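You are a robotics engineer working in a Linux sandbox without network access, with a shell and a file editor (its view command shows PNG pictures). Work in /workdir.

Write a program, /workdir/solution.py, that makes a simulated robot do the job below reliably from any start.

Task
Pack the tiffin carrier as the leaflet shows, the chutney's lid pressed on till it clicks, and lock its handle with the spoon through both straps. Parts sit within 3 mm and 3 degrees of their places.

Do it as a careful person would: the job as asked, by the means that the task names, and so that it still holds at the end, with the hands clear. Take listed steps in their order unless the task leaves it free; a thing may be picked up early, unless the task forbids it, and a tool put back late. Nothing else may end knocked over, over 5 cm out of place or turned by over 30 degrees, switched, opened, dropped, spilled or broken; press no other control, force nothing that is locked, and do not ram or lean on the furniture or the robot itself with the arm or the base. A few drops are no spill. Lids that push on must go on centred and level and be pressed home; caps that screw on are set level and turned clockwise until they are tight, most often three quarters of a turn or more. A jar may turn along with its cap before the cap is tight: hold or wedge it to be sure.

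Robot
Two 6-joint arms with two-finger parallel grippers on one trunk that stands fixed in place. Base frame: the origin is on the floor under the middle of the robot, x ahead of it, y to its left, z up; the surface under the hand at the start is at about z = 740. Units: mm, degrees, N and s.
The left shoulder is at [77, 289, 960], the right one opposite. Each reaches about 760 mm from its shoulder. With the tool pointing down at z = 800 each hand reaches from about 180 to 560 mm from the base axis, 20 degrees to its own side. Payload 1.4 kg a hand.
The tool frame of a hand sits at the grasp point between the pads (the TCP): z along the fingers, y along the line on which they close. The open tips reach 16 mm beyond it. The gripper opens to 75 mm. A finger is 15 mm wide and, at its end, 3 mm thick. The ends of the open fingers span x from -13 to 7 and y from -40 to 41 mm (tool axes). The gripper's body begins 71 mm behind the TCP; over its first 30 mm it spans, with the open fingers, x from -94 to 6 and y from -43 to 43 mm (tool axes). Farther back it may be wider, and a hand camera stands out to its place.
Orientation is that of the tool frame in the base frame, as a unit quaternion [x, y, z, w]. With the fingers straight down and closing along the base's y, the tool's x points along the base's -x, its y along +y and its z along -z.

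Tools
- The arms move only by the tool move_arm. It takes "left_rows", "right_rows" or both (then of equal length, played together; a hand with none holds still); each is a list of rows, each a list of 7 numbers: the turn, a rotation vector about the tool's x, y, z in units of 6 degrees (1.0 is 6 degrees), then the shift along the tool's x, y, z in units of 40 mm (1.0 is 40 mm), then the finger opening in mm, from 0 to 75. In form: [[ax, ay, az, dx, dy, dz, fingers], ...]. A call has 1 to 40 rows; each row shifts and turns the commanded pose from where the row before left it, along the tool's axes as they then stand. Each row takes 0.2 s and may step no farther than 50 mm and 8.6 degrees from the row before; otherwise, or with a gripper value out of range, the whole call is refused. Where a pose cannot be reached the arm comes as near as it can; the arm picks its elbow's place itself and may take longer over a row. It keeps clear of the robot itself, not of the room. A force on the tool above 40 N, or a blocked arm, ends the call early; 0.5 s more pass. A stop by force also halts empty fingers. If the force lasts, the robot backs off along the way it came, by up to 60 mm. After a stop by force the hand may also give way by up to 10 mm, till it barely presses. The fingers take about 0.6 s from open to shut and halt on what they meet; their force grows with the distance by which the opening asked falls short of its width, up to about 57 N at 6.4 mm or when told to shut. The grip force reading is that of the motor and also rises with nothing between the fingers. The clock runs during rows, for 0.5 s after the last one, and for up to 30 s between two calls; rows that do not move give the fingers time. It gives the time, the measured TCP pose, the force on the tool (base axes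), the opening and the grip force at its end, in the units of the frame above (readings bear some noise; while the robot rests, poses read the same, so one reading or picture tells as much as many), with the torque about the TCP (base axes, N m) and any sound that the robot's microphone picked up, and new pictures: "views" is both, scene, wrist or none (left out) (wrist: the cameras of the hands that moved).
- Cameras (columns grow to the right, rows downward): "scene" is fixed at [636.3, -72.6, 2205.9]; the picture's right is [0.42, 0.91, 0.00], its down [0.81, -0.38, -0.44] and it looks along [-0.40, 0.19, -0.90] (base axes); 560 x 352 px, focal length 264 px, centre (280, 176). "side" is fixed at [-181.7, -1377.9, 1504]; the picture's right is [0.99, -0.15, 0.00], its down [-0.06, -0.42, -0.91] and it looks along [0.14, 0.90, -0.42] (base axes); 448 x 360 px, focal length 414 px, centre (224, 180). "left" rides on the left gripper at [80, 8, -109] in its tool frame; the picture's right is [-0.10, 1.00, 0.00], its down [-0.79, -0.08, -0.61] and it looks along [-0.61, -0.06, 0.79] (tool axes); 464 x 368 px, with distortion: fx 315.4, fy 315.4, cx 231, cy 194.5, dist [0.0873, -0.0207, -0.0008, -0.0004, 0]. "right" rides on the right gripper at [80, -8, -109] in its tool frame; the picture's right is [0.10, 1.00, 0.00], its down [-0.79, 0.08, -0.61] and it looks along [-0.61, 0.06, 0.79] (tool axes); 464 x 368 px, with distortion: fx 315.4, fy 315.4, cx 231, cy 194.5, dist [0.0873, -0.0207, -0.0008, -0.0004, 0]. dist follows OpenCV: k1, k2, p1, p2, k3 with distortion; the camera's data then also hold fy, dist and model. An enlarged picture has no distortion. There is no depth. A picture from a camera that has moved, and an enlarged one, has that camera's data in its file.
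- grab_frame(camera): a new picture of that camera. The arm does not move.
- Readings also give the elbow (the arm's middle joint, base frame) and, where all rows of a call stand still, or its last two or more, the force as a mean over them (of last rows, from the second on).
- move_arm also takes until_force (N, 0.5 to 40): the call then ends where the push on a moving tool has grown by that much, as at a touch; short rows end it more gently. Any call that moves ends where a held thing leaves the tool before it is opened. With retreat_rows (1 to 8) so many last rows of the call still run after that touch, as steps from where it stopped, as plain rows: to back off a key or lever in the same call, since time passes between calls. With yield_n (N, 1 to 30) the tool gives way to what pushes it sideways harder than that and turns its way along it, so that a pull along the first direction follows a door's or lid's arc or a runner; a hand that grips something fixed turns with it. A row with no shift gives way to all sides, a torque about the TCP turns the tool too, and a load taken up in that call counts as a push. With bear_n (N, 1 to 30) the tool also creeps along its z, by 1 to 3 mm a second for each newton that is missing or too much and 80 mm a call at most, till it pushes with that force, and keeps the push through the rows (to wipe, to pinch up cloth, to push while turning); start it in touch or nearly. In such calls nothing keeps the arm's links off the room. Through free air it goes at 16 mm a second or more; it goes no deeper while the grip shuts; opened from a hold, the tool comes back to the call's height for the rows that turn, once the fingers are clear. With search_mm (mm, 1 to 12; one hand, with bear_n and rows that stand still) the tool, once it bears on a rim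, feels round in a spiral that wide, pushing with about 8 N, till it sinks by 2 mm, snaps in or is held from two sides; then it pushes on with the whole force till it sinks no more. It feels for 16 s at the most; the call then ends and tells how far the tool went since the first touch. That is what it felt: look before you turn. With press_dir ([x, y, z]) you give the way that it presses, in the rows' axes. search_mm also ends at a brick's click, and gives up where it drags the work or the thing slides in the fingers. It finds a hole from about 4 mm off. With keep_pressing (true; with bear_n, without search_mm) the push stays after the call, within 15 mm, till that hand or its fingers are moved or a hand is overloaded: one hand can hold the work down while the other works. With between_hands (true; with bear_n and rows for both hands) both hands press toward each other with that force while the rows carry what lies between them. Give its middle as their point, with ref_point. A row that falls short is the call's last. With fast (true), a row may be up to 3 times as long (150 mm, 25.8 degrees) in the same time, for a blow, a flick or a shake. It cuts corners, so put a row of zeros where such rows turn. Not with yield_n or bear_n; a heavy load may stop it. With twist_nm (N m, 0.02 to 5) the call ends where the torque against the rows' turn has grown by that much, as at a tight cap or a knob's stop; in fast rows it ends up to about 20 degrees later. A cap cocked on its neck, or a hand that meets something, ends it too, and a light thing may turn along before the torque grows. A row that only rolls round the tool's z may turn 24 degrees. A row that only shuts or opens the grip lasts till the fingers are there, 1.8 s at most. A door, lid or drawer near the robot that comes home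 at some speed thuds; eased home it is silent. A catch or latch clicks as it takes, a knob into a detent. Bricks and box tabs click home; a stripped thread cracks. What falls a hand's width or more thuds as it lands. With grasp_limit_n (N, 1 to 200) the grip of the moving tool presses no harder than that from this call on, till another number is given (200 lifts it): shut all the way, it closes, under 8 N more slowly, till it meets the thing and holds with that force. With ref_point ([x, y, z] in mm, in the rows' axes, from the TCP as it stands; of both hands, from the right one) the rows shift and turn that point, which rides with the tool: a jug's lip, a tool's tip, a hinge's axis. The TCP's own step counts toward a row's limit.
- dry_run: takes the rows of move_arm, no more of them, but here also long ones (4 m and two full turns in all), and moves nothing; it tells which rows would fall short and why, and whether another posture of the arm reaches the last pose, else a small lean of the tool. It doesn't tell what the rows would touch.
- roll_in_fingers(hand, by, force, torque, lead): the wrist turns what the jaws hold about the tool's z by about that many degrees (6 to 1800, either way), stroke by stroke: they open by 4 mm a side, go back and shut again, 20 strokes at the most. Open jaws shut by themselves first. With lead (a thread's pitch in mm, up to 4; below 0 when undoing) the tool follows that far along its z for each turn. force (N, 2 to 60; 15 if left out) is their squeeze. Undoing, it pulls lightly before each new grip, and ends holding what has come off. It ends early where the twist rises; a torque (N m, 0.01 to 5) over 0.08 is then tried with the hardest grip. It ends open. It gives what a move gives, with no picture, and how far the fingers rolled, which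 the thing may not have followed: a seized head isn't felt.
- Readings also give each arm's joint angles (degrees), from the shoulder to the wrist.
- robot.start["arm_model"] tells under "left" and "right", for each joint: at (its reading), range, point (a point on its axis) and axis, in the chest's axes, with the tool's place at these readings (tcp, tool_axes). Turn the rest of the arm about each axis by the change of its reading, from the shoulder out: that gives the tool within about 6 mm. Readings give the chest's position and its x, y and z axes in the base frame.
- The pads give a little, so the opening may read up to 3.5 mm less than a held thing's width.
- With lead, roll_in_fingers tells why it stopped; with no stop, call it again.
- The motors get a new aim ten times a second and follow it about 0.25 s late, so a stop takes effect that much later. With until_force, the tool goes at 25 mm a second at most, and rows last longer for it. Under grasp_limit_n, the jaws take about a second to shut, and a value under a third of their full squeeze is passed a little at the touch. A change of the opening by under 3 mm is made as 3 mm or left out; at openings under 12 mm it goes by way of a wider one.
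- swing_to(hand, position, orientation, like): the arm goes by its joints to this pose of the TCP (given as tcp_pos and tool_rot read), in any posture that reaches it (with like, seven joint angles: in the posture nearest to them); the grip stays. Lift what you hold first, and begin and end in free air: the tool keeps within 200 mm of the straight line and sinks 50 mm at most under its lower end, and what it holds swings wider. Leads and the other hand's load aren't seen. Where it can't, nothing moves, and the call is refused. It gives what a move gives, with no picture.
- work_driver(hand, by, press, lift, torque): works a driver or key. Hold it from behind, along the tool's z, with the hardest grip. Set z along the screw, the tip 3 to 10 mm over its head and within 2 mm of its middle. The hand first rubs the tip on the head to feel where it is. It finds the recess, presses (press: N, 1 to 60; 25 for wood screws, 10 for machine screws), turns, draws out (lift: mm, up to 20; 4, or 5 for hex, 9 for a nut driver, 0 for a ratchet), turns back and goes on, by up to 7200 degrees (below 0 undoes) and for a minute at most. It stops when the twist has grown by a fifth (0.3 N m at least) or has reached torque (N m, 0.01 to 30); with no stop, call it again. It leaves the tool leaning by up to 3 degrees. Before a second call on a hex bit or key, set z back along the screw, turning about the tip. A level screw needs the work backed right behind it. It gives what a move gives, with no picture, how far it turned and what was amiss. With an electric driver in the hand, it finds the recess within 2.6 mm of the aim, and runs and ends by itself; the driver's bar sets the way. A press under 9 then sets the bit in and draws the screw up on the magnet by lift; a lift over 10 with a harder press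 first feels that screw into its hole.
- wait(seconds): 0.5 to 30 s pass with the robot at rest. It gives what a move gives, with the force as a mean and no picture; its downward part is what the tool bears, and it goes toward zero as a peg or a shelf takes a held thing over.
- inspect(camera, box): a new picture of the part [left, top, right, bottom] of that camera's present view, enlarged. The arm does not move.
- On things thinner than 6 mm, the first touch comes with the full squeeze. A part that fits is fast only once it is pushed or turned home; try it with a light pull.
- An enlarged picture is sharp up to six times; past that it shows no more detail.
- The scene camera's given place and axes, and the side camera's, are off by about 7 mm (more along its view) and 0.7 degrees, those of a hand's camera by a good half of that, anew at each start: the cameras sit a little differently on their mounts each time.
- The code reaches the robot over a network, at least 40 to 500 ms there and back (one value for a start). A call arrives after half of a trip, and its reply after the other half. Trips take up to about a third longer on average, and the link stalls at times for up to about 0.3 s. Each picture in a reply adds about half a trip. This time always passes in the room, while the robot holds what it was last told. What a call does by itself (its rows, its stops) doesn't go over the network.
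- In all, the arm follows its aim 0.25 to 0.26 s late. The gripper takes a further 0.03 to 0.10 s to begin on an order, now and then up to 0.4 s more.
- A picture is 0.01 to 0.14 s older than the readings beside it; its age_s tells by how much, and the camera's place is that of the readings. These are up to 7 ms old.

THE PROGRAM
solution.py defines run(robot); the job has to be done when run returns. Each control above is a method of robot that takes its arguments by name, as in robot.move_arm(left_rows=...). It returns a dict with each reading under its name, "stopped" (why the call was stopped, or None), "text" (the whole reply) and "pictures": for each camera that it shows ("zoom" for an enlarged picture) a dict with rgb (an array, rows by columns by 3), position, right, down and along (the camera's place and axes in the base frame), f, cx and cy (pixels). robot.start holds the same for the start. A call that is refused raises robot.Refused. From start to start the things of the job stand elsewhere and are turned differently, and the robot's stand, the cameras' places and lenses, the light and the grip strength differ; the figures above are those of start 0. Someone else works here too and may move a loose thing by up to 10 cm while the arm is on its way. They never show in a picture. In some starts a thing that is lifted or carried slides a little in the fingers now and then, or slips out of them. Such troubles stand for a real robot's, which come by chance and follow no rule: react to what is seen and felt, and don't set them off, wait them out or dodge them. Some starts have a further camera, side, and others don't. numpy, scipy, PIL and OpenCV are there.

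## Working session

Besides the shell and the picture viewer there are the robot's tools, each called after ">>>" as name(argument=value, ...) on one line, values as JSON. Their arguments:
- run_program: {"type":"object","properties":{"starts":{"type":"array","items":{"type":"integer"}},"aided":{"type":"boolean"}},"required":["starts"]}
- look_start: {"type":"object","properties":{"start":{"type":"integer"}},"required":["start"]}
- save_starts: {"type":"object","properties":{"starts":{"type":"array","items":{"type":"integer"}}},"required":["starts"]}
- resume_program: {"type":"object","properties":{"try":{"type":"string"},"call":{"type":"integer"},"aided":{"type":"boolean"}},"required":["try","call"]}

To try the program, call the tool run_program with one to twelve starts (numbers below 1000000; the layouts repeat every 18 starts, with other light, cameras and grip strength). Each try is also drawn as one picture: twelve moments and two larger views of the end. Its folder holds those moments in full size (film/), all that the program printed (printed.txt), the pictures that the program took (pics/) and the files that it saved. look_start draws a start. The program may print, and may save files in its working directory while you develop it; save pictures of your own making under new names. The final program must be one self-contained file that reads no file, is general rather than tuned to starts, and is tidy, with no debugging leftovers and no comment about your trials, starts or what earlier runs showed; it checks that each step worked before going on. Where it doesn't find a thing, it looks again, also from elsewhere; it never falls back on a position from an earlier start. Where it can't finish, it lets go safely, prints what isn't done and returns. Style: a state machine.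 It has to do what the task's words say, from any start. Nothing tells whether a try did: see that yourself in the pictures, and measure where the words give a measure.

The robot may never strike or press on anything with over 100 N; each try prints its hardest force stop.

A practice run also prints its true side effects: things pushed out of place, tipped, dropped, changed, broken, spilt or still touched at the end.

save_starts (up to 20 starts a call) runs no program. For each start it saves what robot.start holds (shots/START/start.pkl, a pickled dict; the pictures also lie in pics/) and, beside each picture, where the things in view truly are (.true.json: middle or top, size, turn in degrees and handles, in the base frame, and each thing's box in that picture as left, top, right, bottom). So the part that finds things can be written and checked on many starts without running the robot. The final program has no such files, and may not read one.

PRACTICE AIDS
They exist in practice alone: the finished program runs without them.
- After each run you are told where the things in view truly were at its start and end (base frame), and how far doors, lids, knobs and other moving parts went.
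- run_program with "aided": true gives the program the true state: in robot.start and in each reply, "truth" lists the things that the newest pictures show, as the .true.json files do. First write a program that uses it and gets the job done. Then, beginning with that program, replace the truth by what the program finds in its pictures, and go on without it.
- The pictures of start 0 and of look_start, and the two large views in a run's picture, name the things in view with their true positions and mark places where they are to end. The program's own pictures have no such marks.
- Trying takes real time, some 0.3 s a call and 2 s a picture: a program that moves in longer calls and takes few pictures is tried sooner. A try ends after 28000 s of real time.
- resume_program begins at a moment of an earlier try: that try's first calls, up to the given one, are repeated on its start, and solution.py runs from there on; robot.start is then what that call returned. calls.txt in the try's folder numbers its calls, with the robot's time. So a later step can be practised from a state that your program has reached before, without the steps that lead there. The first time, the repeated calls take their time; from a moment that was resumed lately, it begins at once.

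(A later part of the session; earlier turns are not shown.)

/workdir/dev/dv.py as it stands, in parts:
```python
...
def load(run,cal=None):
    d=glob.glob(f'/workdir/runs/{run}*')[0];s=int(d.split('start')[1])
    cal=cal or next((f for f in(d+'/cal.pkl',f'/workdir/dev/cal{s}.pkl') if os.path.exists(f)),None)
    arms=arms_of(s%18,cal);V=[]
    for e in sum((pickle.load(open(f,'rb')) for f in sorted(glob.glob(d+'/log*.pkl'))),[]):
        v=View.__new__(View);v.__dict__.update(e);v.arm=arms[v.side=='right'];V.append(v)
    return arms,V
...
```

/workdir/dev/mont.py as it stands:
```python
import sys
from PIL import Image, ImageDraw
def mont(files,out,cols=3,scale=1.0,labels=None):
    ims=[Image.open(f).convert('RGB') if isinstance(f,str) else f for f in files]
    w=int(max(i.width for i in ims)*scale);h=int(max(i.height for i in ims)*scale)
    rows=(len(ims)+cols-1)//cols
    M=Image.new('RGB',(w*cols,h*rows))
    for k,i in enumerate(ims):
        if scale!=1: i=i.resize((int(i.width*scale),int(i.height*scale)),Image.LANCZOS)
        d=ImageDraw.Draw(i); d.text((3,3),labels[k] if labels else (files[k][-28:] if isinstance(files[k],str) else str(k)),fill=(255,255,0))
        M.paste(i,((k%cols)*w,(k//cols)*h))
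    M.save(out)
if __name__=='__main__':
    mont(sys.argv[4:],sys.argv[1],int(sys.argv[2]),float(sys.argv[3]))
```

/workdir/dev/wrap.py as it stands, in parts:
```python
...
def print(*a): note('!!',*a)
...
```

```bash
cd /workdir; for r in runs/044*; do echo $r; grep -E "fingers . \((34.3|42|31.5), 200\)" $r/trace.txt | awk '{printf "%s %s %s %s | ", $1,$4,$6,$7}'; echo; done; cat dev/wrap.py | head -120; cat dev/e9.py
```

```text
runs/044_start25
176 (34.3, 34.0 4.7 | 220 (34.3, 34.4 3.9 | 271 (34.3, 34.4 3.1 | 314 (34.3, 34.8 3.2 | 422 (42, 42.5 2.9 | 463 (42, 42.9 5.4 | 504 (42, 42.9 5.4 | 532 (42, 43.3 6.2 | 565 (42, 42.9 6.7 | 717 (31.5, 30.7 8.2 | 761 (31.5, 31.1 8.4 | 794 (31.5, 32.2 3.9 | 
runs/044_start26
188 (34.3, 34.4 0.7 | 268 (34.3, 34.0 0.0 | 347 (34.3, 34.4 3.1 | 353 (34.3, 34.4 2.9 | 379 (34.3, 34.4 2.4 | 438 (34.3, 34.4 2.0 | 501 (34.3, 34.4 2.5 | 509 (34.3, 34.4 2.6 | 544 (34.3, 34.4 2.8 | 582 (34.3, 32.6 5.0 | 610 (34.3, 31.8 6.2 | 640 (34.3, 34.4 0.7 | 716 (34.3, 34.4 1.6 | 756 (34.3, 34.4 1.3 | 761 (34.3, 34.4 1.5 | 812 (34.3, 34.0 0.0 | 
runs/044_start27
164 (34.3, 34.4 2.5 | 204 (34.3, 34.4 2.2 | 240 (34.3, 34.8 2.6 | 292 (34.3, 34.4 3.3 | 299 (34.3, 34.4 3.3 | 311 (34.3, 34.4 3.1 | 356 (34.3, 34.4 1.2 | 488 (34.3, 34.4 3.1 | 539 (34.3, 34.4 2.2 | 640 (42, 43.3 6.3 | 683 (42, 43.3 6.6 | 729 (42, 42.5 4.1 | 882 (31.5, 31.1 6.9 | 918 (31.5, 30.7 7.0 | 947 (31.5, 30.7 6.4 | 
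runs/044_start28
177 (34.3, 33.0 6.4 | 219 (34.3, 34.5 2.5 | 266 (34.3, 34.8 0.8 | 351 (34.3, 34.5 3.7 | 426 (34.3, 34.3 1.6 | 528 (42, 42.2 0.1 | 606 (42, 42.2 0.1 | 686 (42, 41.6 9.2 | 802 (42, 42.9 8.2 | 843 (42, 42.2 2.4 | 903 (42, 41.4 7.9 | 962 (42, 42.5 11.7 | 
runs/044_start30
190 (34.3, 34.6 3.9 | 246 (34.3, 34.4 1.0 | 325 (34.3, 34.6 2.7 | 382 (34.3, 34.2 1.0 | 490 (34.3, 34.6 2.7 | 493 (34.3, 34.4 2.9 | 542 (34.3, 34.6 2.6 | 733 (34.3, 33.4 5.3 | 775 (34.3, 34.8 3.4 | 823 (34.3, 34.6 3.4 | 
runs/044_start31
168 (34.3, 34.6 4.3 | 212 (34.3, 33.8 4.6 | 263 (34.3, 34.6 3.4 | 309 (34.3, 34.6 2.8 | 365 (34.3, 34.6 3.5 | 482 (42, 42.6 3.4 | 524 (42, 42.2 3.7 | 549 (42, 42.2 4.1 | 581 (42, 42.9 5.7 | 623 (42, 42.9 5.3 | 782 (31.5, 31.2 7.6 | 798 (31.5, 31.2 8.1 | 808 (31.5, 31.2 7.4 | 847 (31.5, 31.2 7.9 | 
runs/044_start32
175 (34.3, 34.6 3.3 | 224 (34.3, 33.7 4.6 | 261 (34.3, 34.6 0.3 | 340 (34.3, 33.0 4.5 | 530 (34.3, 34.6 3.8 | 577 (34.3, 34.0 4.7 | 700 (42, 42.9 6.4 | 753 (42, 42.6 3.2 | 778 (42, 42.9 4.9 | 825 (42, 42.2 2.7 | 956 (31.5, 30.4 5.8 | 1001 (31.5, 30.4 6.6 | 
runs/044_start34
182 (34.3, 34.4 3.3 | 303 (34.3, 33.6 4.9 | 344 (34.3, 34.4 3.5 | 471 (34.3, 33.2 5.3 | 527 (34.3, 34.4 2.6 | 550 (34.3, 33.2 6.1 | 598 (34.3, 33.6 4.4 | 718 (42, 42.4 6.5 | 777 (42, 42.8 5.0 | 827 (42, 42.8 6.5 | 867 (42, 42.8 6.1 | 916 (42, 42.8 6.1 | 1034 (31.5, 31.2 9.5 | 1079 (31.5, 31.2 10.3 | 1131 (31.5, 30.4 8.2 | 
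_run=run
CALLS=[];FITS=[];TRACE=open('trace.txt','w')
np.set_printoptions(suppress=True,linewidth=170,precision=1)
import re
CALL0=[0]
import builtins
def print(*a): note('!!',*a)
def note(*a): builtins.print(re.sub(' +',' ',' '.join(map(str,(CALL0[0]+len(CALLS),)+a))).replace('[ ','[').replace(' ]',']').replace('-0. ','0 ').replace('. ',' '),file=TRACE,flush=True)
class Spy:
    def __init__(s,r): s.r=r;s.start=r.start;s.Refused=r.Refused
    def __getattr__(s,n):
        def f(**k):
            o=getattr(s.r,n)(**k);CALLS.append((n,k,{a:b for a,b in o.items() if a!='pictures'}))
            x=[l for l in o['text'].split('\n') if not l.startswith(('left','right','time','chest','taken'))]
            if o['stopped'] or x and n!='inspect': note('!!',n,o['stopped'],x)
            return o
        return f
def hook(cls,name,after):
    old=getattr(cls,name)
    def new(*a,**k):
        r=old(*a,**k);after(r,*a,**k);return r
    setattr(cls,name,new)
def _seen(v,*a,**k): v.n=NV[0];keep(v,'',call=len(CALLS))
hook(Arm,'look',_seen);hook(Arm,'look_at',_seen)
QUIET=[0]
def _fit(r,f,shape,guess,views,spread,others=(),axes=None):
    if QUIET[0]: return
    ns=[getattr(v,'n',-1) for v in views]
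    FITS.append(dict(shape=shape.name,guess=guess,views=ns,spread=spread,others=[(t.shape.name,t.pose) for t in others],axes=axes,parts=[(t.shape.name,t.pose) for t in getattr(shape,"parts",[])],**f.__dict__))
    note('F%d'%(len(FITS)-1),shape.name,ns,f.pose[:3,3],'d',twist_between(guess,f.pose),'sup %.2f seen %.2f'%(f.support,f.seen),f.doubt)
hook(Arm,'bear',lambda r,a,rest,pt,f:note('bear',f[2],transform(a.pose,pt)-transform(a.pose_at(rest),pt),a.q-rest,'F',np.array(a.reply[a.side+'_force'])))
hook(Fit,'__init__',_fit)
hook(Arm,'settle',lambda r,a,g,*x,**k:note('settle',a.side[0],g[:3,3],twist_between(g,a.pose),'F',np.array(a.reply[a.side+'_force'])))
hook(Arm,'fingers',lambda r,a,*x,**k:note('fingers',a.side[0],x,a.width,a.reply[a.side+'_finger_force']))
def run(robot):
    try: _run(Spy(robot))
    finally: save();pickle.dump(CALLS,open('calls.pkl','wb'));pickle.dump(FITS,open('fits.pkl','wb'))
def run(robot):
    import json,glob,time
    cfg=json.load(open('/workdir/dev/cfg.json'))
    if 'resume' in cfg:
        p,name=load_state(sorted(glob.glob('/workdir/runs/%s*/state%04d*'%tuple(cfg['resume'])),key=os.path.getmtime)[0],robot);state=getattr(p,cfg.get('state',name));CALL0[0]=cfg['resume'][1]
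        p.__dict__.setdefault('misses',{n:0 for n in p.packed});p.planner.__dict__.setdefault('failed',[]);p.room.__dict__.setdefault('left_edge',0)
        for a in p.arms:
            a.__dict__.setdefault('grip',None)
            if a.doubt.ndim==3: a.lag,a.load,a.doubt=FRICTION_LAG.copy(),0.,np.diag(np.r_[AIM_DOUBT,np.full(6,.06),0]**2)
        exec(cfg.get('exec',''))
    else:
        p=Packer(robot);state=p.survey
        if cfg.get('scene'):
            s=next(s for s in(0,3,4,7,8,11,13,17) if pickle.load(open(f'/workdir/shots/{s}/start.pkl','rb'))['left_tcp_pos']==robot.start['left_tcp_pos'])
            load_scene(p.arms,p.room,s);p.room.park();state=p.orient
    while state:
        n=state.__name__;QUIET[0]=n=='survey'
        p.survey_views=p.survey_views if not p.room.frame else []
        dump_state((p,n),'state%04d_%s.pkl'%(CALL0[0]+len(CALLS),n),robot)
        if n=='choose' and len(p.packed)>=cfg.get('upto',99) or sum(p.setbacks.values())>cfg.get('setbacks',99): break
        if n in('fetch','nudge'): m=p.move;note('== '+('MOVE' if n=='fetch' else 'NUDGE'),p.number,m.thing.shape.name,m.arm.side[0],hpr(m.to_thing[-1]),hpr(m.to_place[-1]),'m%.1f'%m.merit,'' if p.direct else 'RELAY')
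        else: note('--',n,round(time.process_time()),__import__('resource').getrusage(0).ru_maxrss//1000)
        state=p.step(state)
        if n=='check' and p.direct and state==p.choose: t=p.move.thing;note('== PLACED' if p.number in p.packed else '!! OFF',transform(inverse(p.place(p.number)),t.pose[:3,3]),'t%.1f'%tilt_of(t.pose),[k for k in range(p.number) if k not in p.packed] or '')
def hpr(T):
    h,r,p=Rotation.from_matrix(T[:3,:3]@FINGERS_DOWN).as_euler('ZXY',degrees=True);return '%d,%d,%d'%(round(h),round(-p),round(r))
```

```bash
cd /workdir; cat > dev/gq.py <<'E'
import pickle,sys,glob
for d in sorted(glob.glob('/workdir/runs/%s*'%sys.argv[1])):
    try: C=pickle.load(open(d+'/calls.pkl','rb'))
    except Exception as e: print(d,e);continue
    print(d.split('/')[-1]);i=0
    while i<len(C):
        n,k,o=C[i]
        if k.get('grasp_limit_n',200)<9:
            s='left' if 'left_rows' in k else 'right';op=k[s+'_rows'][0][6];out=[];t0=o['time'];last=None;j=i
            while j<len(C) and not(s+'_rows' in C[j][1] and C[j][1][s+'_rows'][0][6]>op+1):
                o=C[j][2];v=(o[s+'_gripper_width'],o[s+'_finger_force'])
                if last is None or abs(v[0]-last[0])>.5 or abs(v[1]-last[1])>1: out.append('%.0fs:%.1f/%.1f%s'%(o['time']-t0,*v,'!'*bool(o['stopped'])));last=v
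                j+=1
            print(i,op,k['grasp_limit_n'],' '.join(out[:9]),'end %.1f/%.1f'%v);i=j
        else: i+=1
E
python3 dev/gq.py 041; python3 dev/gq.py 040
```

```text
041_start21
040_start2Traceback (most recent call last):
  File "/workdir/dev/gq.py", line 11, in <module>
    o=C[j][2];v=(o[s+'_gripper_width'],o[s+'_finger_force'])
                 ~^^^^^^^^^^^^^^^^^^^^
KeyError: 'right_gripper_width'
Traceback (most recent call last):
  File "/workdir/dev/gq.py", line 11, in <module>
    o=C[j][2];v=(o[s+'_gripper_width'],o[s+'_finger_force'])
                 ~^^^^^^^^^^^^^^^^^^^^
KeyError: 'right_gripper_width'
```

```bash
cd /workdir; sed -i "s/    print(d.split('\/')\[-1\]);i=0/    print(d.split('\/')[-1]);i=0;C=[c for c in C if 'left_gripper_width' in c[2]]/" dev/gq.py; python3 dev/gq.py 041; python3 dev/gq.py 040
```

```text
041_start21
113 31.0 3 0s:34.8/4.1 25s:34.5/3.0 end 34.5/3.4
148 31.0 3 0s:33.4/7.5 2s:32.6/3.7 end 32.6/4.2
193 31.0 3 0s:33.1/11.6 1s:32.1/4.9! end 32.1/5.2
233 31.0 3 0s:31.3/6.7 end 31.3/6.7
303 31.0 3 0s:33.0/5.1 end 33.0/4.9
331 31.0 3 0s:34.1/8.8 2s:32.0/5.3 end 32.0/4.7
364 31.0 3 0s:32.1/5.5 end 32.2/6.0
435 37.0 3 0s:43.4/2.4 end 43.4/2.0
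474 37.0 3 0s:42.2/5.9 end 42.4/6.2
507 37.0 3 0s:42.2/5.3 end 42.2/5.5
628 25.0 2 0s:31.1/11.6 2s:31.7/7.0 17s:31.7/5.9 35s:31.7/7.2 37s:31.7/6.1 end 31.7/6.2
674 25.0 2 0s:31.7/5.6 end 31.7/4.7
708 25.0 2 0s:31.6/4.8 end 31.6/5.4
041_start22
117 31.0 3 0s:36.4/1.5 2s:32.8/6.1 end 32.8/5.7
147 31.0 3 0s:36.4/1.8 end 36.4/2.2
166 31.0 3 0s:36.0/2.5 end 35.6/2.9
213 31.0 3 0s:32.8/10.5 1s:32.4/5.4 end 32.4/5.5
233 31.0 3 0s:34.9/3.6 end 34.9/3.4
259 31.0 3 0s:36.4/1.8 end 36.4/2.4
294 31.0 3 0s:36.4/2.5 end 36.4/2.5
318 31.0 3 0s:35.3/6.0 2s:34.9/4.4 18s:34.9/3.0 38s:34.9/4.5 67s:34.9/3.4 end 34.9/3.9
373 31.0 3 0s:36.4/1.7 end 36.4/1.8
401 31.0 3 0s:32.8/6.7 end 32.8/6.6
461 37.0 3 0s:43.6/3.0 end 43.6/2.9
486 37.0 3 0s:41.4/6.0 end 41.4/5.5
515 37.0 3 0s:41.8/4.4 end 41.8/3.8
539 37.0 3 0s:42.1/6.2 7s:42.1/4.7 19s:42.1/5.9 end 42.1/5.7
567 37.0 3 0s:43.6/3.2 18s:43.6/4.4 22s:43.6/3.3 end 43.6/3.5
597 37.0 3 0s:44.3/2.5 end 44.3/2.6
617 37.0 3 0s:41.8/3.8 end 41.8/3.7
727 25.0 2 0s:31.3/6.4 32s:31.7/5.3 end 31.7/5.8
765 25.0 2 0s:32.0/3.8 end 32.0/3.6
041_start29
113 31.0 3 0s:35.6/11.9 2s:33.1/4.5 end 33.1/3.6
144 31.0 3 0s:33.8/8.0 2s:33.1/4.5 end 33.1/4.9
185 31.0 3 0s:33.8/8.5 2s:33.1/5.1 end 33.1/4.9
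214 31.0 3 0s:35.6/6.7 2s:34.9/3.4 end 34.9/3.1
249 31.0 3 0s:35.6/2.2 15s:33.8/2.6 56s:33.8/3.7 end 33.8/3.0
339 37.0 3 0s:43.2/1.9 end 43.2/1.6
381 37.0 3 0s:42.5/5.3 end 42.5/5.4
419 37.0 3 0s:41.8/4.0 end 41.8/4.5
453 37.0 3 0s:41.8/4.1 end 41.8/4.5
555 25.0 2 0s:32.0/4.5 end 32.0/4.2
581 25.0 2 0s:31.7/4.7 end 31.7/4.4
615 25.0 2 0s:31.3/6.8 16s:31.3/5.7 end 31.3/6.0
040_start2
10 31.0 3 0s:35.3/6.2 2s:34.6/2.9 end 34.6/3.0
46 31.0 3 0s:35.3/5.8 2s:35.0/3.3 35s:35.0/2.1 38s:35.0/3.6 end 35.0/3.6
78 31.0 3 0s:35.0/6.0 2s:34.6/2.8 end 34.6/3.5
124 31.0 3 0s:35.3/1.4 2s:31.9/5.6 end 31.9/5.0
199 37.0 3 0s:43.7/4.0 14s:43.3/2.5 end 43.3/2.8
228 37.0 3 0s:43.7/3.7 end 43.7/3.9
257 37.0 3 0s:41.8/5.2 end 41.8/5.8
```

```bash
cd /workdir; t(){ awk -v a=$2 -v b=$3 '$1>=a && $1<=b' runs/044_start$1/trace.txt | cut -c1-135 ; echo; }; t 25 596 660; t 28 386 406; t 30 455 476;  t 30 565 586; t 32 368 390; t 34 214 236
```

```text
596 fingers l (24,) 24.1 0.0
598 F114 tin [136] [433.2 560.6 739.4] d [0.7 1.4 -1.8 0 0 0.] sup 0.94 seen 0.74 [0.1 0.2 0.3 0 0 0.]
601 settle l [395 514.9 813.7] [-0.6 -0.2 -0.3 -0.1 0.1 -0.] F [0 -0.6 -2.1]
602 F115 tin [137] [433.5 561.4 738.9] d [0.3 0.8 -0.5 0 0 0.] sup 0.99 seen 0.56 [0.1 0.2 0.2 0 0 0.]
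603 settle l [393.2 517.2 798.6] [-0.4 -0.5 1.9 0.1 -0.2 0.] F [0.5 0 1.7]
604 settle l [392 519.7 783.7] [0.5 -0.8 1.1 0 -0.1 -0.] F [-1.1 -1 1.2]
607 settle l [392 519.7 783.7] [-0.5 -0.8 0.4 -0.1 0.4 -0.] F [0 0.2 -0.6]
608 fingers l (0, 200) 3.0 58.7
610 settle l [392.6 513.3 820.9] [0 -2.4 1.5 -0.5 -0.1 0.1] F [1.5 1.2 -2.8]
611 settle l [399.2 511.1 847.7] [-0.4 -1.6 -0.5 -0.4 0.2 0.] F [-1 -0.5 -3.2]
612 F116 tin [138] [440.2 551 801.7] d [0.3 -0.1 0.1 -0.1 -0.3 -0.] sup 0.92 seen 0.37 [0.2 0.1 0.3 0.1 0.1 0.]
612 -- sight 125 455
614 F117 tin [139] [485.4 159.2 785.] d [0.9 0.6 1.1 0 0 0.] sup 1.00 seen 0.62 [0.2 0.2 0.4 0 0 0.]
614 F118 frame [139] [483.8 158.1 738.9] d [-0.3 -0.2 0 0 0 -0.1] sup 0.95 seen 0.50 [0.1 0.1 0 0 0 0.1]
614 -- bring 125 455
617 F119 tin [140] [485.3 158.7 920.1] d [-0.2 0 0 -0.1 0.2 -0.] sup 0.97 seen 0.38 [0.1 0.1 0.2 0.1 0.1 0.]
617 -- lower 125 455
620 settle l [462.7 213.2 958.2] [0.7 0.6 -0.1 0 0 -0.1] F [1.9 -0.2 0.]
622 settle l [463.2 213.7 938.7] [0.1 0.4 -0.1 0.1 0.1 0.2] F [-3.1 1.5 -2.]
626 settle l [463 213.5 919.2] [0.9 0.7 7.2 0 -0.7 0.2] F [-4.1 0.5 2.3]
626 !! Setback: the tin is held up
626 -- recover 125 455
627 fingers l (0.0, 200) 3.0 58.0
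629 settle l [463.3 213.8 945.3] [0.1 0.1 -1 0.1 0.4 -0.1] F [0 0.5 -2.7]
630 settle l [462.7 213.2 964.2] [1 0.6 0.2 -0.1 -0.2 0.1] F [-0.9 -0.1 -2.3]
631 -- sight 125 455
633 F120 tin [141] [485.7 160.3 784.7] d [0.4 1.1 -0.3 0 0 -0.] sup 0.94 seen 0.31 [0.2 0.2 0.5 0 0 0.]
633 F121 frame [141] [484.4 158.7 738.6] d [0.1 -0.5 0 0 0 -0.4] sup 0.91 seen 0.34 [0.1 0.3 0 0 0 0.2]
633 -- bring 126 455
636 F122 tin [142] [484.3 160.4 918.] d [-0.2 -0.3 -0.1 0 -0.1 -0.] sup 0.95 seen 0.38 [0.1 0.1 0.2 0.1 0.1 0.]
636 -- lower 126 455
641 F123 frame [143] [483.5 159.1 739.] d [-0.9 0.5 0.3 0 0 0.] sup 0.91 seen 0.57 [0.2 0.5 0.6 0 0 0.3]
641 F124 frame [144] [484.7 158.7 738.8] d [0.3 0 0.1 0 0 0.2] sup 0.98 seen 0.42 [1.7 0.3 0.5 0 0 0.1]
641 F125 tin [143, 144] [484.2 160.6 918.2] d [-0.1 0.2 0.3 -0.3 -0.1 0.1] sup 0.97 seen 1.39 [1 0.3 0.4 0.3 0.2 1.]
646 settle l [433.7 187.3 958.1] [0.1 0.5 0.1 -0.2 0.1 -0.2] F [4.1 -1.3 -0.4]
648 settle l [433.8 187.7 938.8] [-0.7 0 0.6 -0.2 0.2 -0.1] F [1.1 -1.1 -1.2]
649 settle l [433.7 187.5 919.2] [0.1 0.5 -0.8 0.1 0.5 0.] F [-0.4 0.1 -0.2]
650 settle l [433.7 187.4 899.7] [-0.5 0.8 0.5 -0.1 0 0.] F [2.5 -0.9 -0.3]
651 settle l [433.7 187.3 880.2] [0.2 0 1.1 0 0.3 -0.1] F [0.7 0.3 -0.1]
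651 settle l [433.7 187.3 880.2] [0.2 0 1.1 0 0.3 -0.1] F [0.7 0.3 -0.1]
652 settle l [433.7 187.3 870.7] [-0.2 0.1 1.7 0 0.2 -0.] F [1.4 -0.9 2.1]
652 -- release 132 455
653 fingers l (13,) 12.9 0.0
654 settle l [434 187.3 895.2] [1.9 -0.6 -2 -0.1 -0.1 0.] F [-0.6 0.5 -1.9]
655 settle l [433.8 187.3 918.2] [1.1 -0.3 -0.9 0 0 0.] F [-1.1 -0.2 -2.4]
656 settle l [433.6 187.4 941.1] [1 -0.3 0.1 -0.1 -0.1 0.] F [-0.7 0.6 -2.5]
657 settle l [433.5 187.4 964.1] [0.6 -0.1 -1.3 0 -0.1 0.] F [-2.1 0.2 -0.4]
659 fingers l (75,) 74.7 0.0
659 -- choose 132 455
659 -- check 132 455

387 fingers r (75,) 74.6 0.1
387 -- choose 86 444
387 -- check 86 444
391 F59 tin [112] [431.5 102 741.7] d [0.3 1.6 -1.7 0 0 0.] sup 0.93 seen 0.76 [0.2 0.1 0.3 0 0 0.]
391 F60 tin [113] [428.2 102.4 740.7] d [-3.2 0.4 -1 0 0 0.] sup 0.90 seen 0.61 [0.1 0.2 0.3 0 0 0.]
391 F61 paddu [112, 113] [453.5 127.2 746.7] d [0.1 0.8 0 0 0 0.] sup 0.98 seen 2.00 [0.1 0.1 0.2 0 0 0.]
391 F62 paddu [112, 113] [410.8 77.2 746.4] d [0 -0.5 -0.1 0 0 -0.] sup 0.95 seen 1.16 [0.1 0.1 0.2 0 0 0.]
391 F63 paddu [112, 113] [410 123.7 746.6] d [0.1 -0.2 0.6 0 0 -0.] sup 0.95 seen 1.81 [0.1 0.1 0.2 0 0 0.]
391 == PLACED [-1.3 0.2 -0.] t0.0 
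391 -- choose 89 444
392 == MOVE 4 paddu l 70,25,-10 -32,25,-10 m-4.0 
393 fingers l (51,) 50.6 0.0
396 F64 paddu [114] [548 49.8 738.8] d [2.9 -5.7 -0.1 0 0 0.] sup 0.17 seen 1.00 [0.4 0.6 0.6 0 0 0.]
396 F65 paddu [114] [542.9 80.4 740.8] d [-2.1 24.9 2 0 0 0.] sup 0.34 seen 1.00 [0.6 1.1 0.9 0 0 0.]
396 !! Setback: the paddu is not where it was
396 -- recover 90 444
397 settle l [528.5 35.1 822.9] [0.1 0.6 -0.6 0.1 0.1 0.1] F [-7 5.5 -0.2]
399 fingers l (75,) 74.8 0.1
399 -- choose 90 444
399 -- search 90 444
405 F66 paddu [116, 115, 117] [622.4 107.5 739.2] d [1.1 -0.2 -2.8 0 0 -0.] sup 0.99 seen 3.00 [0.2 0.2 0.2 0 0 0.]
405 F67 paddu [116, 115, 117] [622.3 107.5 739.3] d [4.1 -0.2 -7.4 0 0 -0.] sup 1.00 seen 3.00 [0.2 0.2 0.2 0 0 0.]
405 -- choose 94 444

455 fingers l (42,) 42.0 0.2
458 F82 paddu [139] [479.6 -22.6 741.8] d [-1.5 -1.3 1.5 0 0 0.] sup 0.80 seen 1.00 [0.3 0.1 0.6 0 0 0.]
458 F83 paddu [139] [480.9 -22.1 740.1] d [-0.2 -0.9 -0.2 0 0 -0.] sup 0.85 seen 0.84 [0.5 0.1 0.9 0 0 0.]
459 settle l [478.5 -20 793.7] [-0.4 0.7 -1 0.2 0.5 0.] F [0.9 0.1 1.3]
460 F84 paddu [140] [481.8 -21.9 740.8] d [1 0.2 0.7 0 0 -0.] sup 0.79 seen 0.88 [0.3 0.1 0.5 0 0 0.]
460 F85 paddu [140] [480.9 -21.8 742.] d [0.1 0.3 1.9 0 0 -0.] sup 0.82 seen 0.88 [0.5 0.1 0.7 0 0 0.]
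461 settle l [478.8 -19.5 778.6] [-0.4 0.1 -1.3 0 0.2 0.] F [0.7 -0.3 2.1]
466 settle l [479.4 -19.8 764.4] [-1.3 0.5 5 0.1 0.3 -0.1] F [-5.6 3.1 5.]
466 !! Setback: the paddu is not where it was
466 -- recover 99 443
467 settle l [478.8 -19.5 794.4] [-1.2 0.6 -5 0.3 0.6 -0.1] F [-1.7 0.6 -3.]
469 fingers l (75,) 75.0 0.0
469 -- choose 99 443
469 -- search 99 443
475 F86 paddu [141, 143, 142] [477.4 -21.4 748.5] d [-2.6 -0.7 0 0 0 0.] sup 0.98 seen 1.80 [0.2 0.2 0.2 0 0 0.]
475 F87 paddu [141, 143, 142] [477.5 -21.4 748.3] d [-5.6 5.2 6.3 0 0 0.] sup 0.97 seen 1.80 [0.2 0.2 0.2 0 0 0.]
475 -- choose 103 443

569 settle r [420.1 -173.3 796.3] [-5.6 8.5 -0.6 0.7 1.1 0.6] F [0.8 -0.8 -0.6]
570 F108 paddu [157] [430.2 -160 745.7] d [-0.2 1.8 0.1 0 0 -0.] sup 1.00 seen 0.92 [0.5 0.4 0.4 0 0 0.]
575 settle r [420.1 -164.6 781.8] [-5.5 11.4 6.6 1.2 0.8 1.] F [-4.1 -0.6 5.7]
575 !! Setback: the paddu is not where it was
575 -- recover 116 443
577 settle r [413.8 -166.5 809.1] [-4.4 8.4 0 0.6 1 0.8] F [1.4 1.1 -0.8]
578 fingers r (75,) 74.7 0.1
578 -- choose 116 443
578 -- search 116 443
584 F109 paddu [158, 160, 159] [431.1 -162 745.6] d [-0.4 -0.2 -2.9 0 0 -0.] sup 1.00 seen 3.00 [0.2 0.1 0.2 0 0 0.]
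584 F110 paddu [158, 160, 159] [431.1 -162 745.5] d [-3.3 -3.2 3.5 0 0 -0.] sup 1.00 seen 3.00 [0.2 0.1 0.2 0 0 0.]
584 -- review 120 443

369 F54 tin [107] [408.4 14.1 744.] d [-2.1 0.5 1.1 0 0 0.] sup 0.97 seen 0.73 [0.1 0.2 0.3 0 0 0.]
369 F55 tin [108] [409.3 12.3 744.1] d [0.9 -1.9 0.1 0 0 0.] sup 0.95 seen 0.77 [0.1 0.2 0.3 0 0 0.]
369 F56 paddu [107, 108] [398.1 44.6 748.6] d [-0.1 -0.3 -0.4 0 0 -0.] sup 0.97 seen 1.80 [0.1 0.1 0.2 0 0 0.]
369 F57 paddu [107, 108] [377.4 5.1 748.4] d [0.2 0.4 -1.1 0 0 -0.] sup 0.99 seen 1.66 [0.1 0.1 0.2 0 0 0.]
369 == PLACED [0.4 0.7 -0.4] t0.0 [1]
369 -- choose 89 443
371 == MOVE 3 paddu l -110,25,10 -79,25,10 m-3.5 
372 fingers l (51,) 51.2 0.1
374 F58 paddu [109] [370.2 -118.4 743.9] d [-1.1 0.3 -0.1 0 0 0.] sup 0.73 seen 1.00 [0.1 0.5 0.5 0 0 0.]
374 F59 paddu [109] [370.3 -116.9 745.7] d [-1 1.8 1.7 0 0 0.] sup 0.67 seen 1.00 [0.2 0.7 0.8 0 0 0.]
379 settle l [369.2 -104.5 818.9] [-5 -7.5 6 -0.5 0.5 -0.3] F [0.9 -2.2 -0.8]
379 !! Setback: the paddu is not where it was
379 -- recover 92 443
381 settle l [370.6 -92.2 827.9] [-3 -10.1 8 -1.2 0.2 -0.2] F [-0.8 -0.4 1.6]
382 fingers l (75,) 74.9 0.0
382 -- choose 92 443
382 -- search 92 443
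388 F60 paddu [112, 110, 111] [370.8 -119.1 743.9] d [2.4 1.1 -5 0 0 0.] sup 0.84 seen 3.00 [0.2 0.2 0.3 0 0 0.]
388 F61 paddu [112, 110, 111] [370.9 -119.1 743.8] d [-0.6 1.1 1.8 0 0 0.] sup 0.84 seen 3.00 [0.2 0.2 0.3 0 0 0.]
388 -- review 96 443

215 F16 tin [63] [489.1 10.9 743.2] d [-0.6 0.6 -0.4 0 0 -0.] sup 0.98 seen 0.78 [0.2 0.1 0.4 0 0 0.]
215 F17 tin [64] [488.9 10.8 742.1] d [-0.1 -0.2 -1.1 0 0 0.] sup 0.99 seen 0.72 [0.1 0.2 0.4 0 0 0.]
215 F18 paddu [63, 64] [465.7 32 748.7] d [1.1 -0.3 0.5 0 0 -0.] sup 0.98 seen 1.80 [0.1 0.1 0.3 0 0 0.]
215 == PLACED [0.7 1 0.5] t0.0 
215 -- choose 60 443
216 == MOVE 2 paddu l -30,25,10 -136,25,10 m-5.6 
217 fingers l (51,) 51.2 0.0
219 F19 paddu [65] [460 -91.2 741.7] d [1.2 1.2 0.5 0 0 -0.] sup 0.78 seen 1.00 [0.5 0.3 0.5 0 0 0.]
219 F20 paddu [65] [459.1 -90.6 742.7] d [0.3 1.8 1.5 0 0 -0.] sup 0.77 seen 1.00 [0.7 0.4 0.7 0 0 0.]
224 settle l [444.8 -88.1 792.4] [0.2 -0.2 -1.1 -0.1 0.1 -0.2] F [-0.4 0 0.2]
225 F21 paddu [66] [459.2 -93 741.5] d [-0.7 -1.8 -0.2 0 0 -0.] sup 0.72 seen 1.00 [0.5 0.3 0.5 0 0 0.]
225 F22 paddu [66] [456.2 -90.5 745.] d [-3.8 0.8 3.3 0 0 -0.] sup 0.69 seen 1.00 [0.6 0.4 0.6 0 0 0.]
225 !! Setback: the paddu is not where it was
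225 -- recover 62 443
226 settle l [439.6 -87.3 808.5] [0.1 0.9 -0.8 0.2 -0.1 -0.2] F [5 -5.8 -1.5]
227 settle l [434.2 -86.3 825.7] [1.1 -1.4 1.2 -0.2 -0.3 -0.3] F [3.5 -3.5 0.]
228 fingers l (75,) 75.2 0.1
228 -- choose 62 443
228 -- search 62 443
234 F23 paddu [69, 67, 68] [458.5 -93 742.2] d [0.3 3 -6 0 0 -0.] sup 0.99 seen 3.00 [0.2 0.2 0.3 0 0 0.]
234 F24 paddu [69, 67, 68] [458.5 -93 742.1] d [0.3 0 0.1 0 0 -0.] sup 0.99 seen 3.00 [0.2 0.2 0.3 0 0 0.]
234 -- review 66 443
```

```bash
cd /workdir; t(){ awk -v a=$2 -v b=$3 '$1>=a && $1<=b' runs/044_start$1/trace.txt | cut -c1-135 ; echo; }; t 30 560 570; cat dev/jq.py; cat dev/sf.py; cat dev/dv.py; ls runs/044_start25 | grep -v state; cat runs/044_start25/printed.txt | tail -3
```

```text
561 == MOVE 3 paddu r 30,25,10 48,25,10 m-2.8 
562 fingers r (51,) 50.5 0.0
564 F107 paddu [156] [430.4 -161.8 745.6] d [0.2 -0.4 0.2 0 0 0.] sup 1.00 seen 1.00 [0.4 0.3 0.5 0 0 0.]
569 settle r [420.1 -173.3 796.3] [-5.6 8.5 -0.6 0.7 1.1 0.6] F [0.8 -0.8 -0.6]
570 F108 paddu [157] [430.2 -160 745.7] d [-0.2 1.8 0.1 0 0 -0.] sup 1.00 seen 0.92 [0.5 0.4 0.4 0 0 0.]

"""jq.py RUN STATECALL FROM TO: replays commanded pose from rows and prints joint aim-minus-q and moves"""
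from dv import *
d=rundir(sys.argv[1]);c,a0,a1=map(int,sys.argv[2:5]);calls=pickle.load(open(d+'/calls.pkl','rb'))
c0=int(os.path.basename(sorted(glob.glob(d+'/state*'))[0])[5:9])
p,_=load_state(sorted(glob.glob(d+'/state%04d*'%c))[0]);a=p.move.arm;T=a.chain.forward(a.aim)
for i in range(c,a1):
    n,k,o=calls[i-c0];rows=k.get(a.side+'_rows')
    if not rows: continue
    for r in rows: T=T@pose(from_rotvec(6*np.array(r[:3])),40*np.array(r[3:6]))
    q0=a.q;a.read(o)
    if i>=a0: print(i+1,len(rows),'aim-q',a.chain.backward(T)-a.q,'moved',a.q-q0,a.force)
print(a.lag,a.q)
"""sf.py RUN F3 F5 12 ... [-cN] : shows fits (overlay) and plain views"""
from dv import *
run=sys.argv[1];arms,V=load(run);F=fits(run);ims=[];lab=[];cols=3;k=1.2;gam=.7
for a in sys.argv[2:]:
    if a[:2]=='-c': cols=int(a[2:])
    elif a[:2]=='-k': k=float(a[2:])
    elif a[:2]=='-g': gam=float(a[2:])
for a in sys.argv[2:]:
    if a[0]=='F':
        f=F[int(a[1:])]
        for n in f['views']: ims.append(overlay(V[n],shape_of(f),f['pose'],k,[Thing(ALLSH[s],p) for s,p in f['others'] if s in ALLSH]));lab.append(f'{a} v{n}')
    elif a[0]!='-': ims.append(cv2.resize(V[int(a)].rgb,None,fx=k,fy=k,interpolation=cv2.INTER_CUBIC));lab.append(a)
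show(ims,min(cols,len(ims)),labels=lab,gamma=gam)
import sys,pickle,glob,os,time; sys.path.insert(0,'/workdir/dev')
import lib; from lib import *
from mont import mont
from PIL import Image
np.set_printoptions(suppress=True,linewidth=170,precision=2)
class Rb: pass
def arms_of(s=0,cal=None):
    r=Rb(); r.start=pickle.load(open(f'/workdir/shots/{s}/start.pkl','rb'))
    arms=[Arm(r,h) for h in('left','right')]
    if cal:
        for a,c in zip(arms,pickle.load(open(cal,'rb'))): a.offsets,a.base_error,a.flex,a.mount=c
    return arms
def load(run,cal=None):
    d=glob.glob(f'/workdir/runs/{run}*')[0];s=int(d.split('start')[1])
    cal=cal or next((f for f in(d+'/cal.pkl',f'/workdir/dev/cal{s}.pkl') if os.path.exists(f)),None)
    arms=arms_of(s%18,cal);V=[]
    for e in sum((pickle.load(open(f,'rb')) for f in sorted(glob.glob(d+'/log*.pkl'))),[]):
        v=View.__new__(View);v.__dict__.update(e);v.arm=arms[v.side=='right'];V.append(v)
    return arms,V
def show(ims,cols=4,scale=1,out='/workdir/dev/m1.png',labels=None,gamma=1):
    ims=[getattr(i,'rgb',i) for i in ims];h=max(i.shape[0] for i in ims);w=max(i.shape[1] for i in ims)
    ims=[np.pad(i if i.ndim==3 else np.dstack([i]*3),((0,h-i.shape[0]),(0,w-i.shape[1]),(0,0))) for i in ims]
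    mont([Image.fromarray(np.uint8(255*(np.clip(i,0,255)/255)**gamma)) for i in ims],out,cols,scale,labels or [str(i) for i in range(len(ims))])
def draw(v,pts,k=2,col=(255,0,0),im=None,line=False):
    im=cv2.resize(v.rgb,None,fx=k,fy=k,interpolation=cv2.INTER_CUBIC) if im is None else im
    u=np.round(((v.project(np.asarray(pts,float))+.5)*k-.5)*16).astype(np.int32)
    if line: cv2.polylines(im,[u],False,col,1,cv2.LINE_AA,4)
    else:
        for p in u: cv2.circle(im,tuple(map(int,p)),10,col,-1,cv2.LINE_AA,4)
    return im
def rect(v,T,xr,yr,res=.2,step=10,gamma=.6):
    """warp onto plane z=0 of pose T, x to the right, y up; with grid ticks"""
    xs=np.arange(xr[0],xr[1],res);ys=np.arange(yr[1],yr[0],-res);X,Y=np.meshgrid(xs,ys)
    u=v.project(transform(T,np.c_[X.ravel(),Y.ravel(),0*X.ravel()])).reshape(*X.shape,2).astype(np.float32)
    im=cv2.remap(v.rgb,u,None,cv2.INTER_CUBIC);im=np.uint8(255*(im/255)**gamma);o=im.copy()
    for x in range(int(np.ceil(xr[0]/step))*step,int(xr[1]),step):
        c=int(round((x-xr[0])/res));cv2.line(o,(c,0),(c,9999),(255,0,0),1);cv2.putText(im,str(x),(c+1,im.shape[0]-3),0,.35,(255,255,0));cv2.putText(o,str(x),(c+1,im.shape[0]-3),0,.35,(255,255,0))
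    for y in range(int(np.ceil(yr[0]/step))*step,int(yr[1]),step):
        c=int(round((yr[1]-y)/res));cv2.line(o,(0,c),(9999,c),(255,0,0),1);cv2.putText(im,str(y),(0,c-1),0,.35,(255,255,0));cv2.putText(o,str(y),(0,c-1),0,.35,(255,255,0))
    return cv2.addWeighted(im,.75,o,.25,0)
def plane(x,y,at=(0,0,0)): return pose(np.array([x,y,np.cross(x,y)]).T,at)
def overlay(v,shape,T,k=1.5,others=(),im=None,col=(255,0,0)):
    p,_=shape.outline(transform(inverse(T),v.pose[:3,3]));p=transform(T,p)
    return draw(v,p[in_sight([Thing(shape,T),*others],p,v.pose[:3,3])],k,col,im)
def say(f,n=''): print(n,f.pose[:3,3],to_rotvec(f.pose[:3,:3]@turn(EZ,-heading_of(f.pose[:3,0])))[:2],round(heading_of(f.pose[:3,0]),2),'sup %.2f seen %.2f'%(f.support,f.seen),f.doubt)
import json
SURV={0:'011_start0',7:'011_start7',**{s:f'012_start{s}' for s in(3,4,8,11,13,17)}}
def truth(s):
    seen={}
    for f in glob.glob(f'/workdir/shots/{s%18}/pics/*.true.json'):
        for t in json.load(open(f))['things']: seen[tuple(t['centre'])]=t
    K=dict(frame=FRAME,tin=TIN,lid=LID,dumpling=PADDU,idli=IDLI,laddu=LADDU,cup=CUP,handle=HANDLE)
    return [Thing(K[t['name'].split()[-1]],upright(np.array(t['centre'])-[0,0,t['size'][2]/2],t['yaw'])) for t in seen.values()]
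SH={s.name:s for s in COLOURS}
def things_of(s): return [Thing(SH[n],p) for n,p in pickle.load(open(f'/workdir/dev/things{s}.pkl','rb'))]
exec(open('/workdir/dev/util.py').read())
def scene(s):
    arms=arms_of(s%18);room=Room(arms);load_scene(arms,room,s)
    for a in arms: a.q=PARKED.copy()
    return arms,room
def hpr(T):
    h,r,p=Rotation.from_matrix(T[:3,:3]@FINGERS_DOWN).as_euler('ZXY',degrees=True);return [round(h),round(-p),round(r)]
def rundir(run): return glob.glob(f'/workdir/runs/{run}*')[0]
def fits(run): return pickle.load(open(rundir(run)+'/fits.pkl','rb'))
ALLSH={s.name:s for s in vars(lib).values() if isinstance(s,Shape)}
def shape_of(f): return ALLSH[f['shape']]
def refit_log(f,V,shape=None,guess=None,spread=None):
    vs=[V[n] for n in f['views']]
    for v in vs:
        if 'screening' not in v.__dict__: v.screening=[STAND]+[Thing(Hand(w),h) for w,h in getattr(v,'scr',[])]
    g=f['guess'] if guess is None else guess
    r=Fit(shape or shape_of(f),g,vs,f['spread'] if spread is None else spread,[Thing(ALLSH[s],p) for s,p in f['others'] if s in ALLSH],f['axes']);r.d=twist_between(g,r.pose);return r
calls.pkl
calls.txt
film
film.png
fits.pkl
log000.pkl
log001.pkl
log002.pkl
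log003.pkl
log004.pkl
log005.pkl
log006.pkl
log007.pkl
log008.pkl
log009.pkl
log010.pkl
log011.pkl
log012.pkl
log013.pkl
log014.pkl
log015.pkl
log016.pkl
log017.pkl
log018.pkl
log019.pkl
log020.pkl
log021.pkl
pics
printed.txt
solution.py
trace.txt
```

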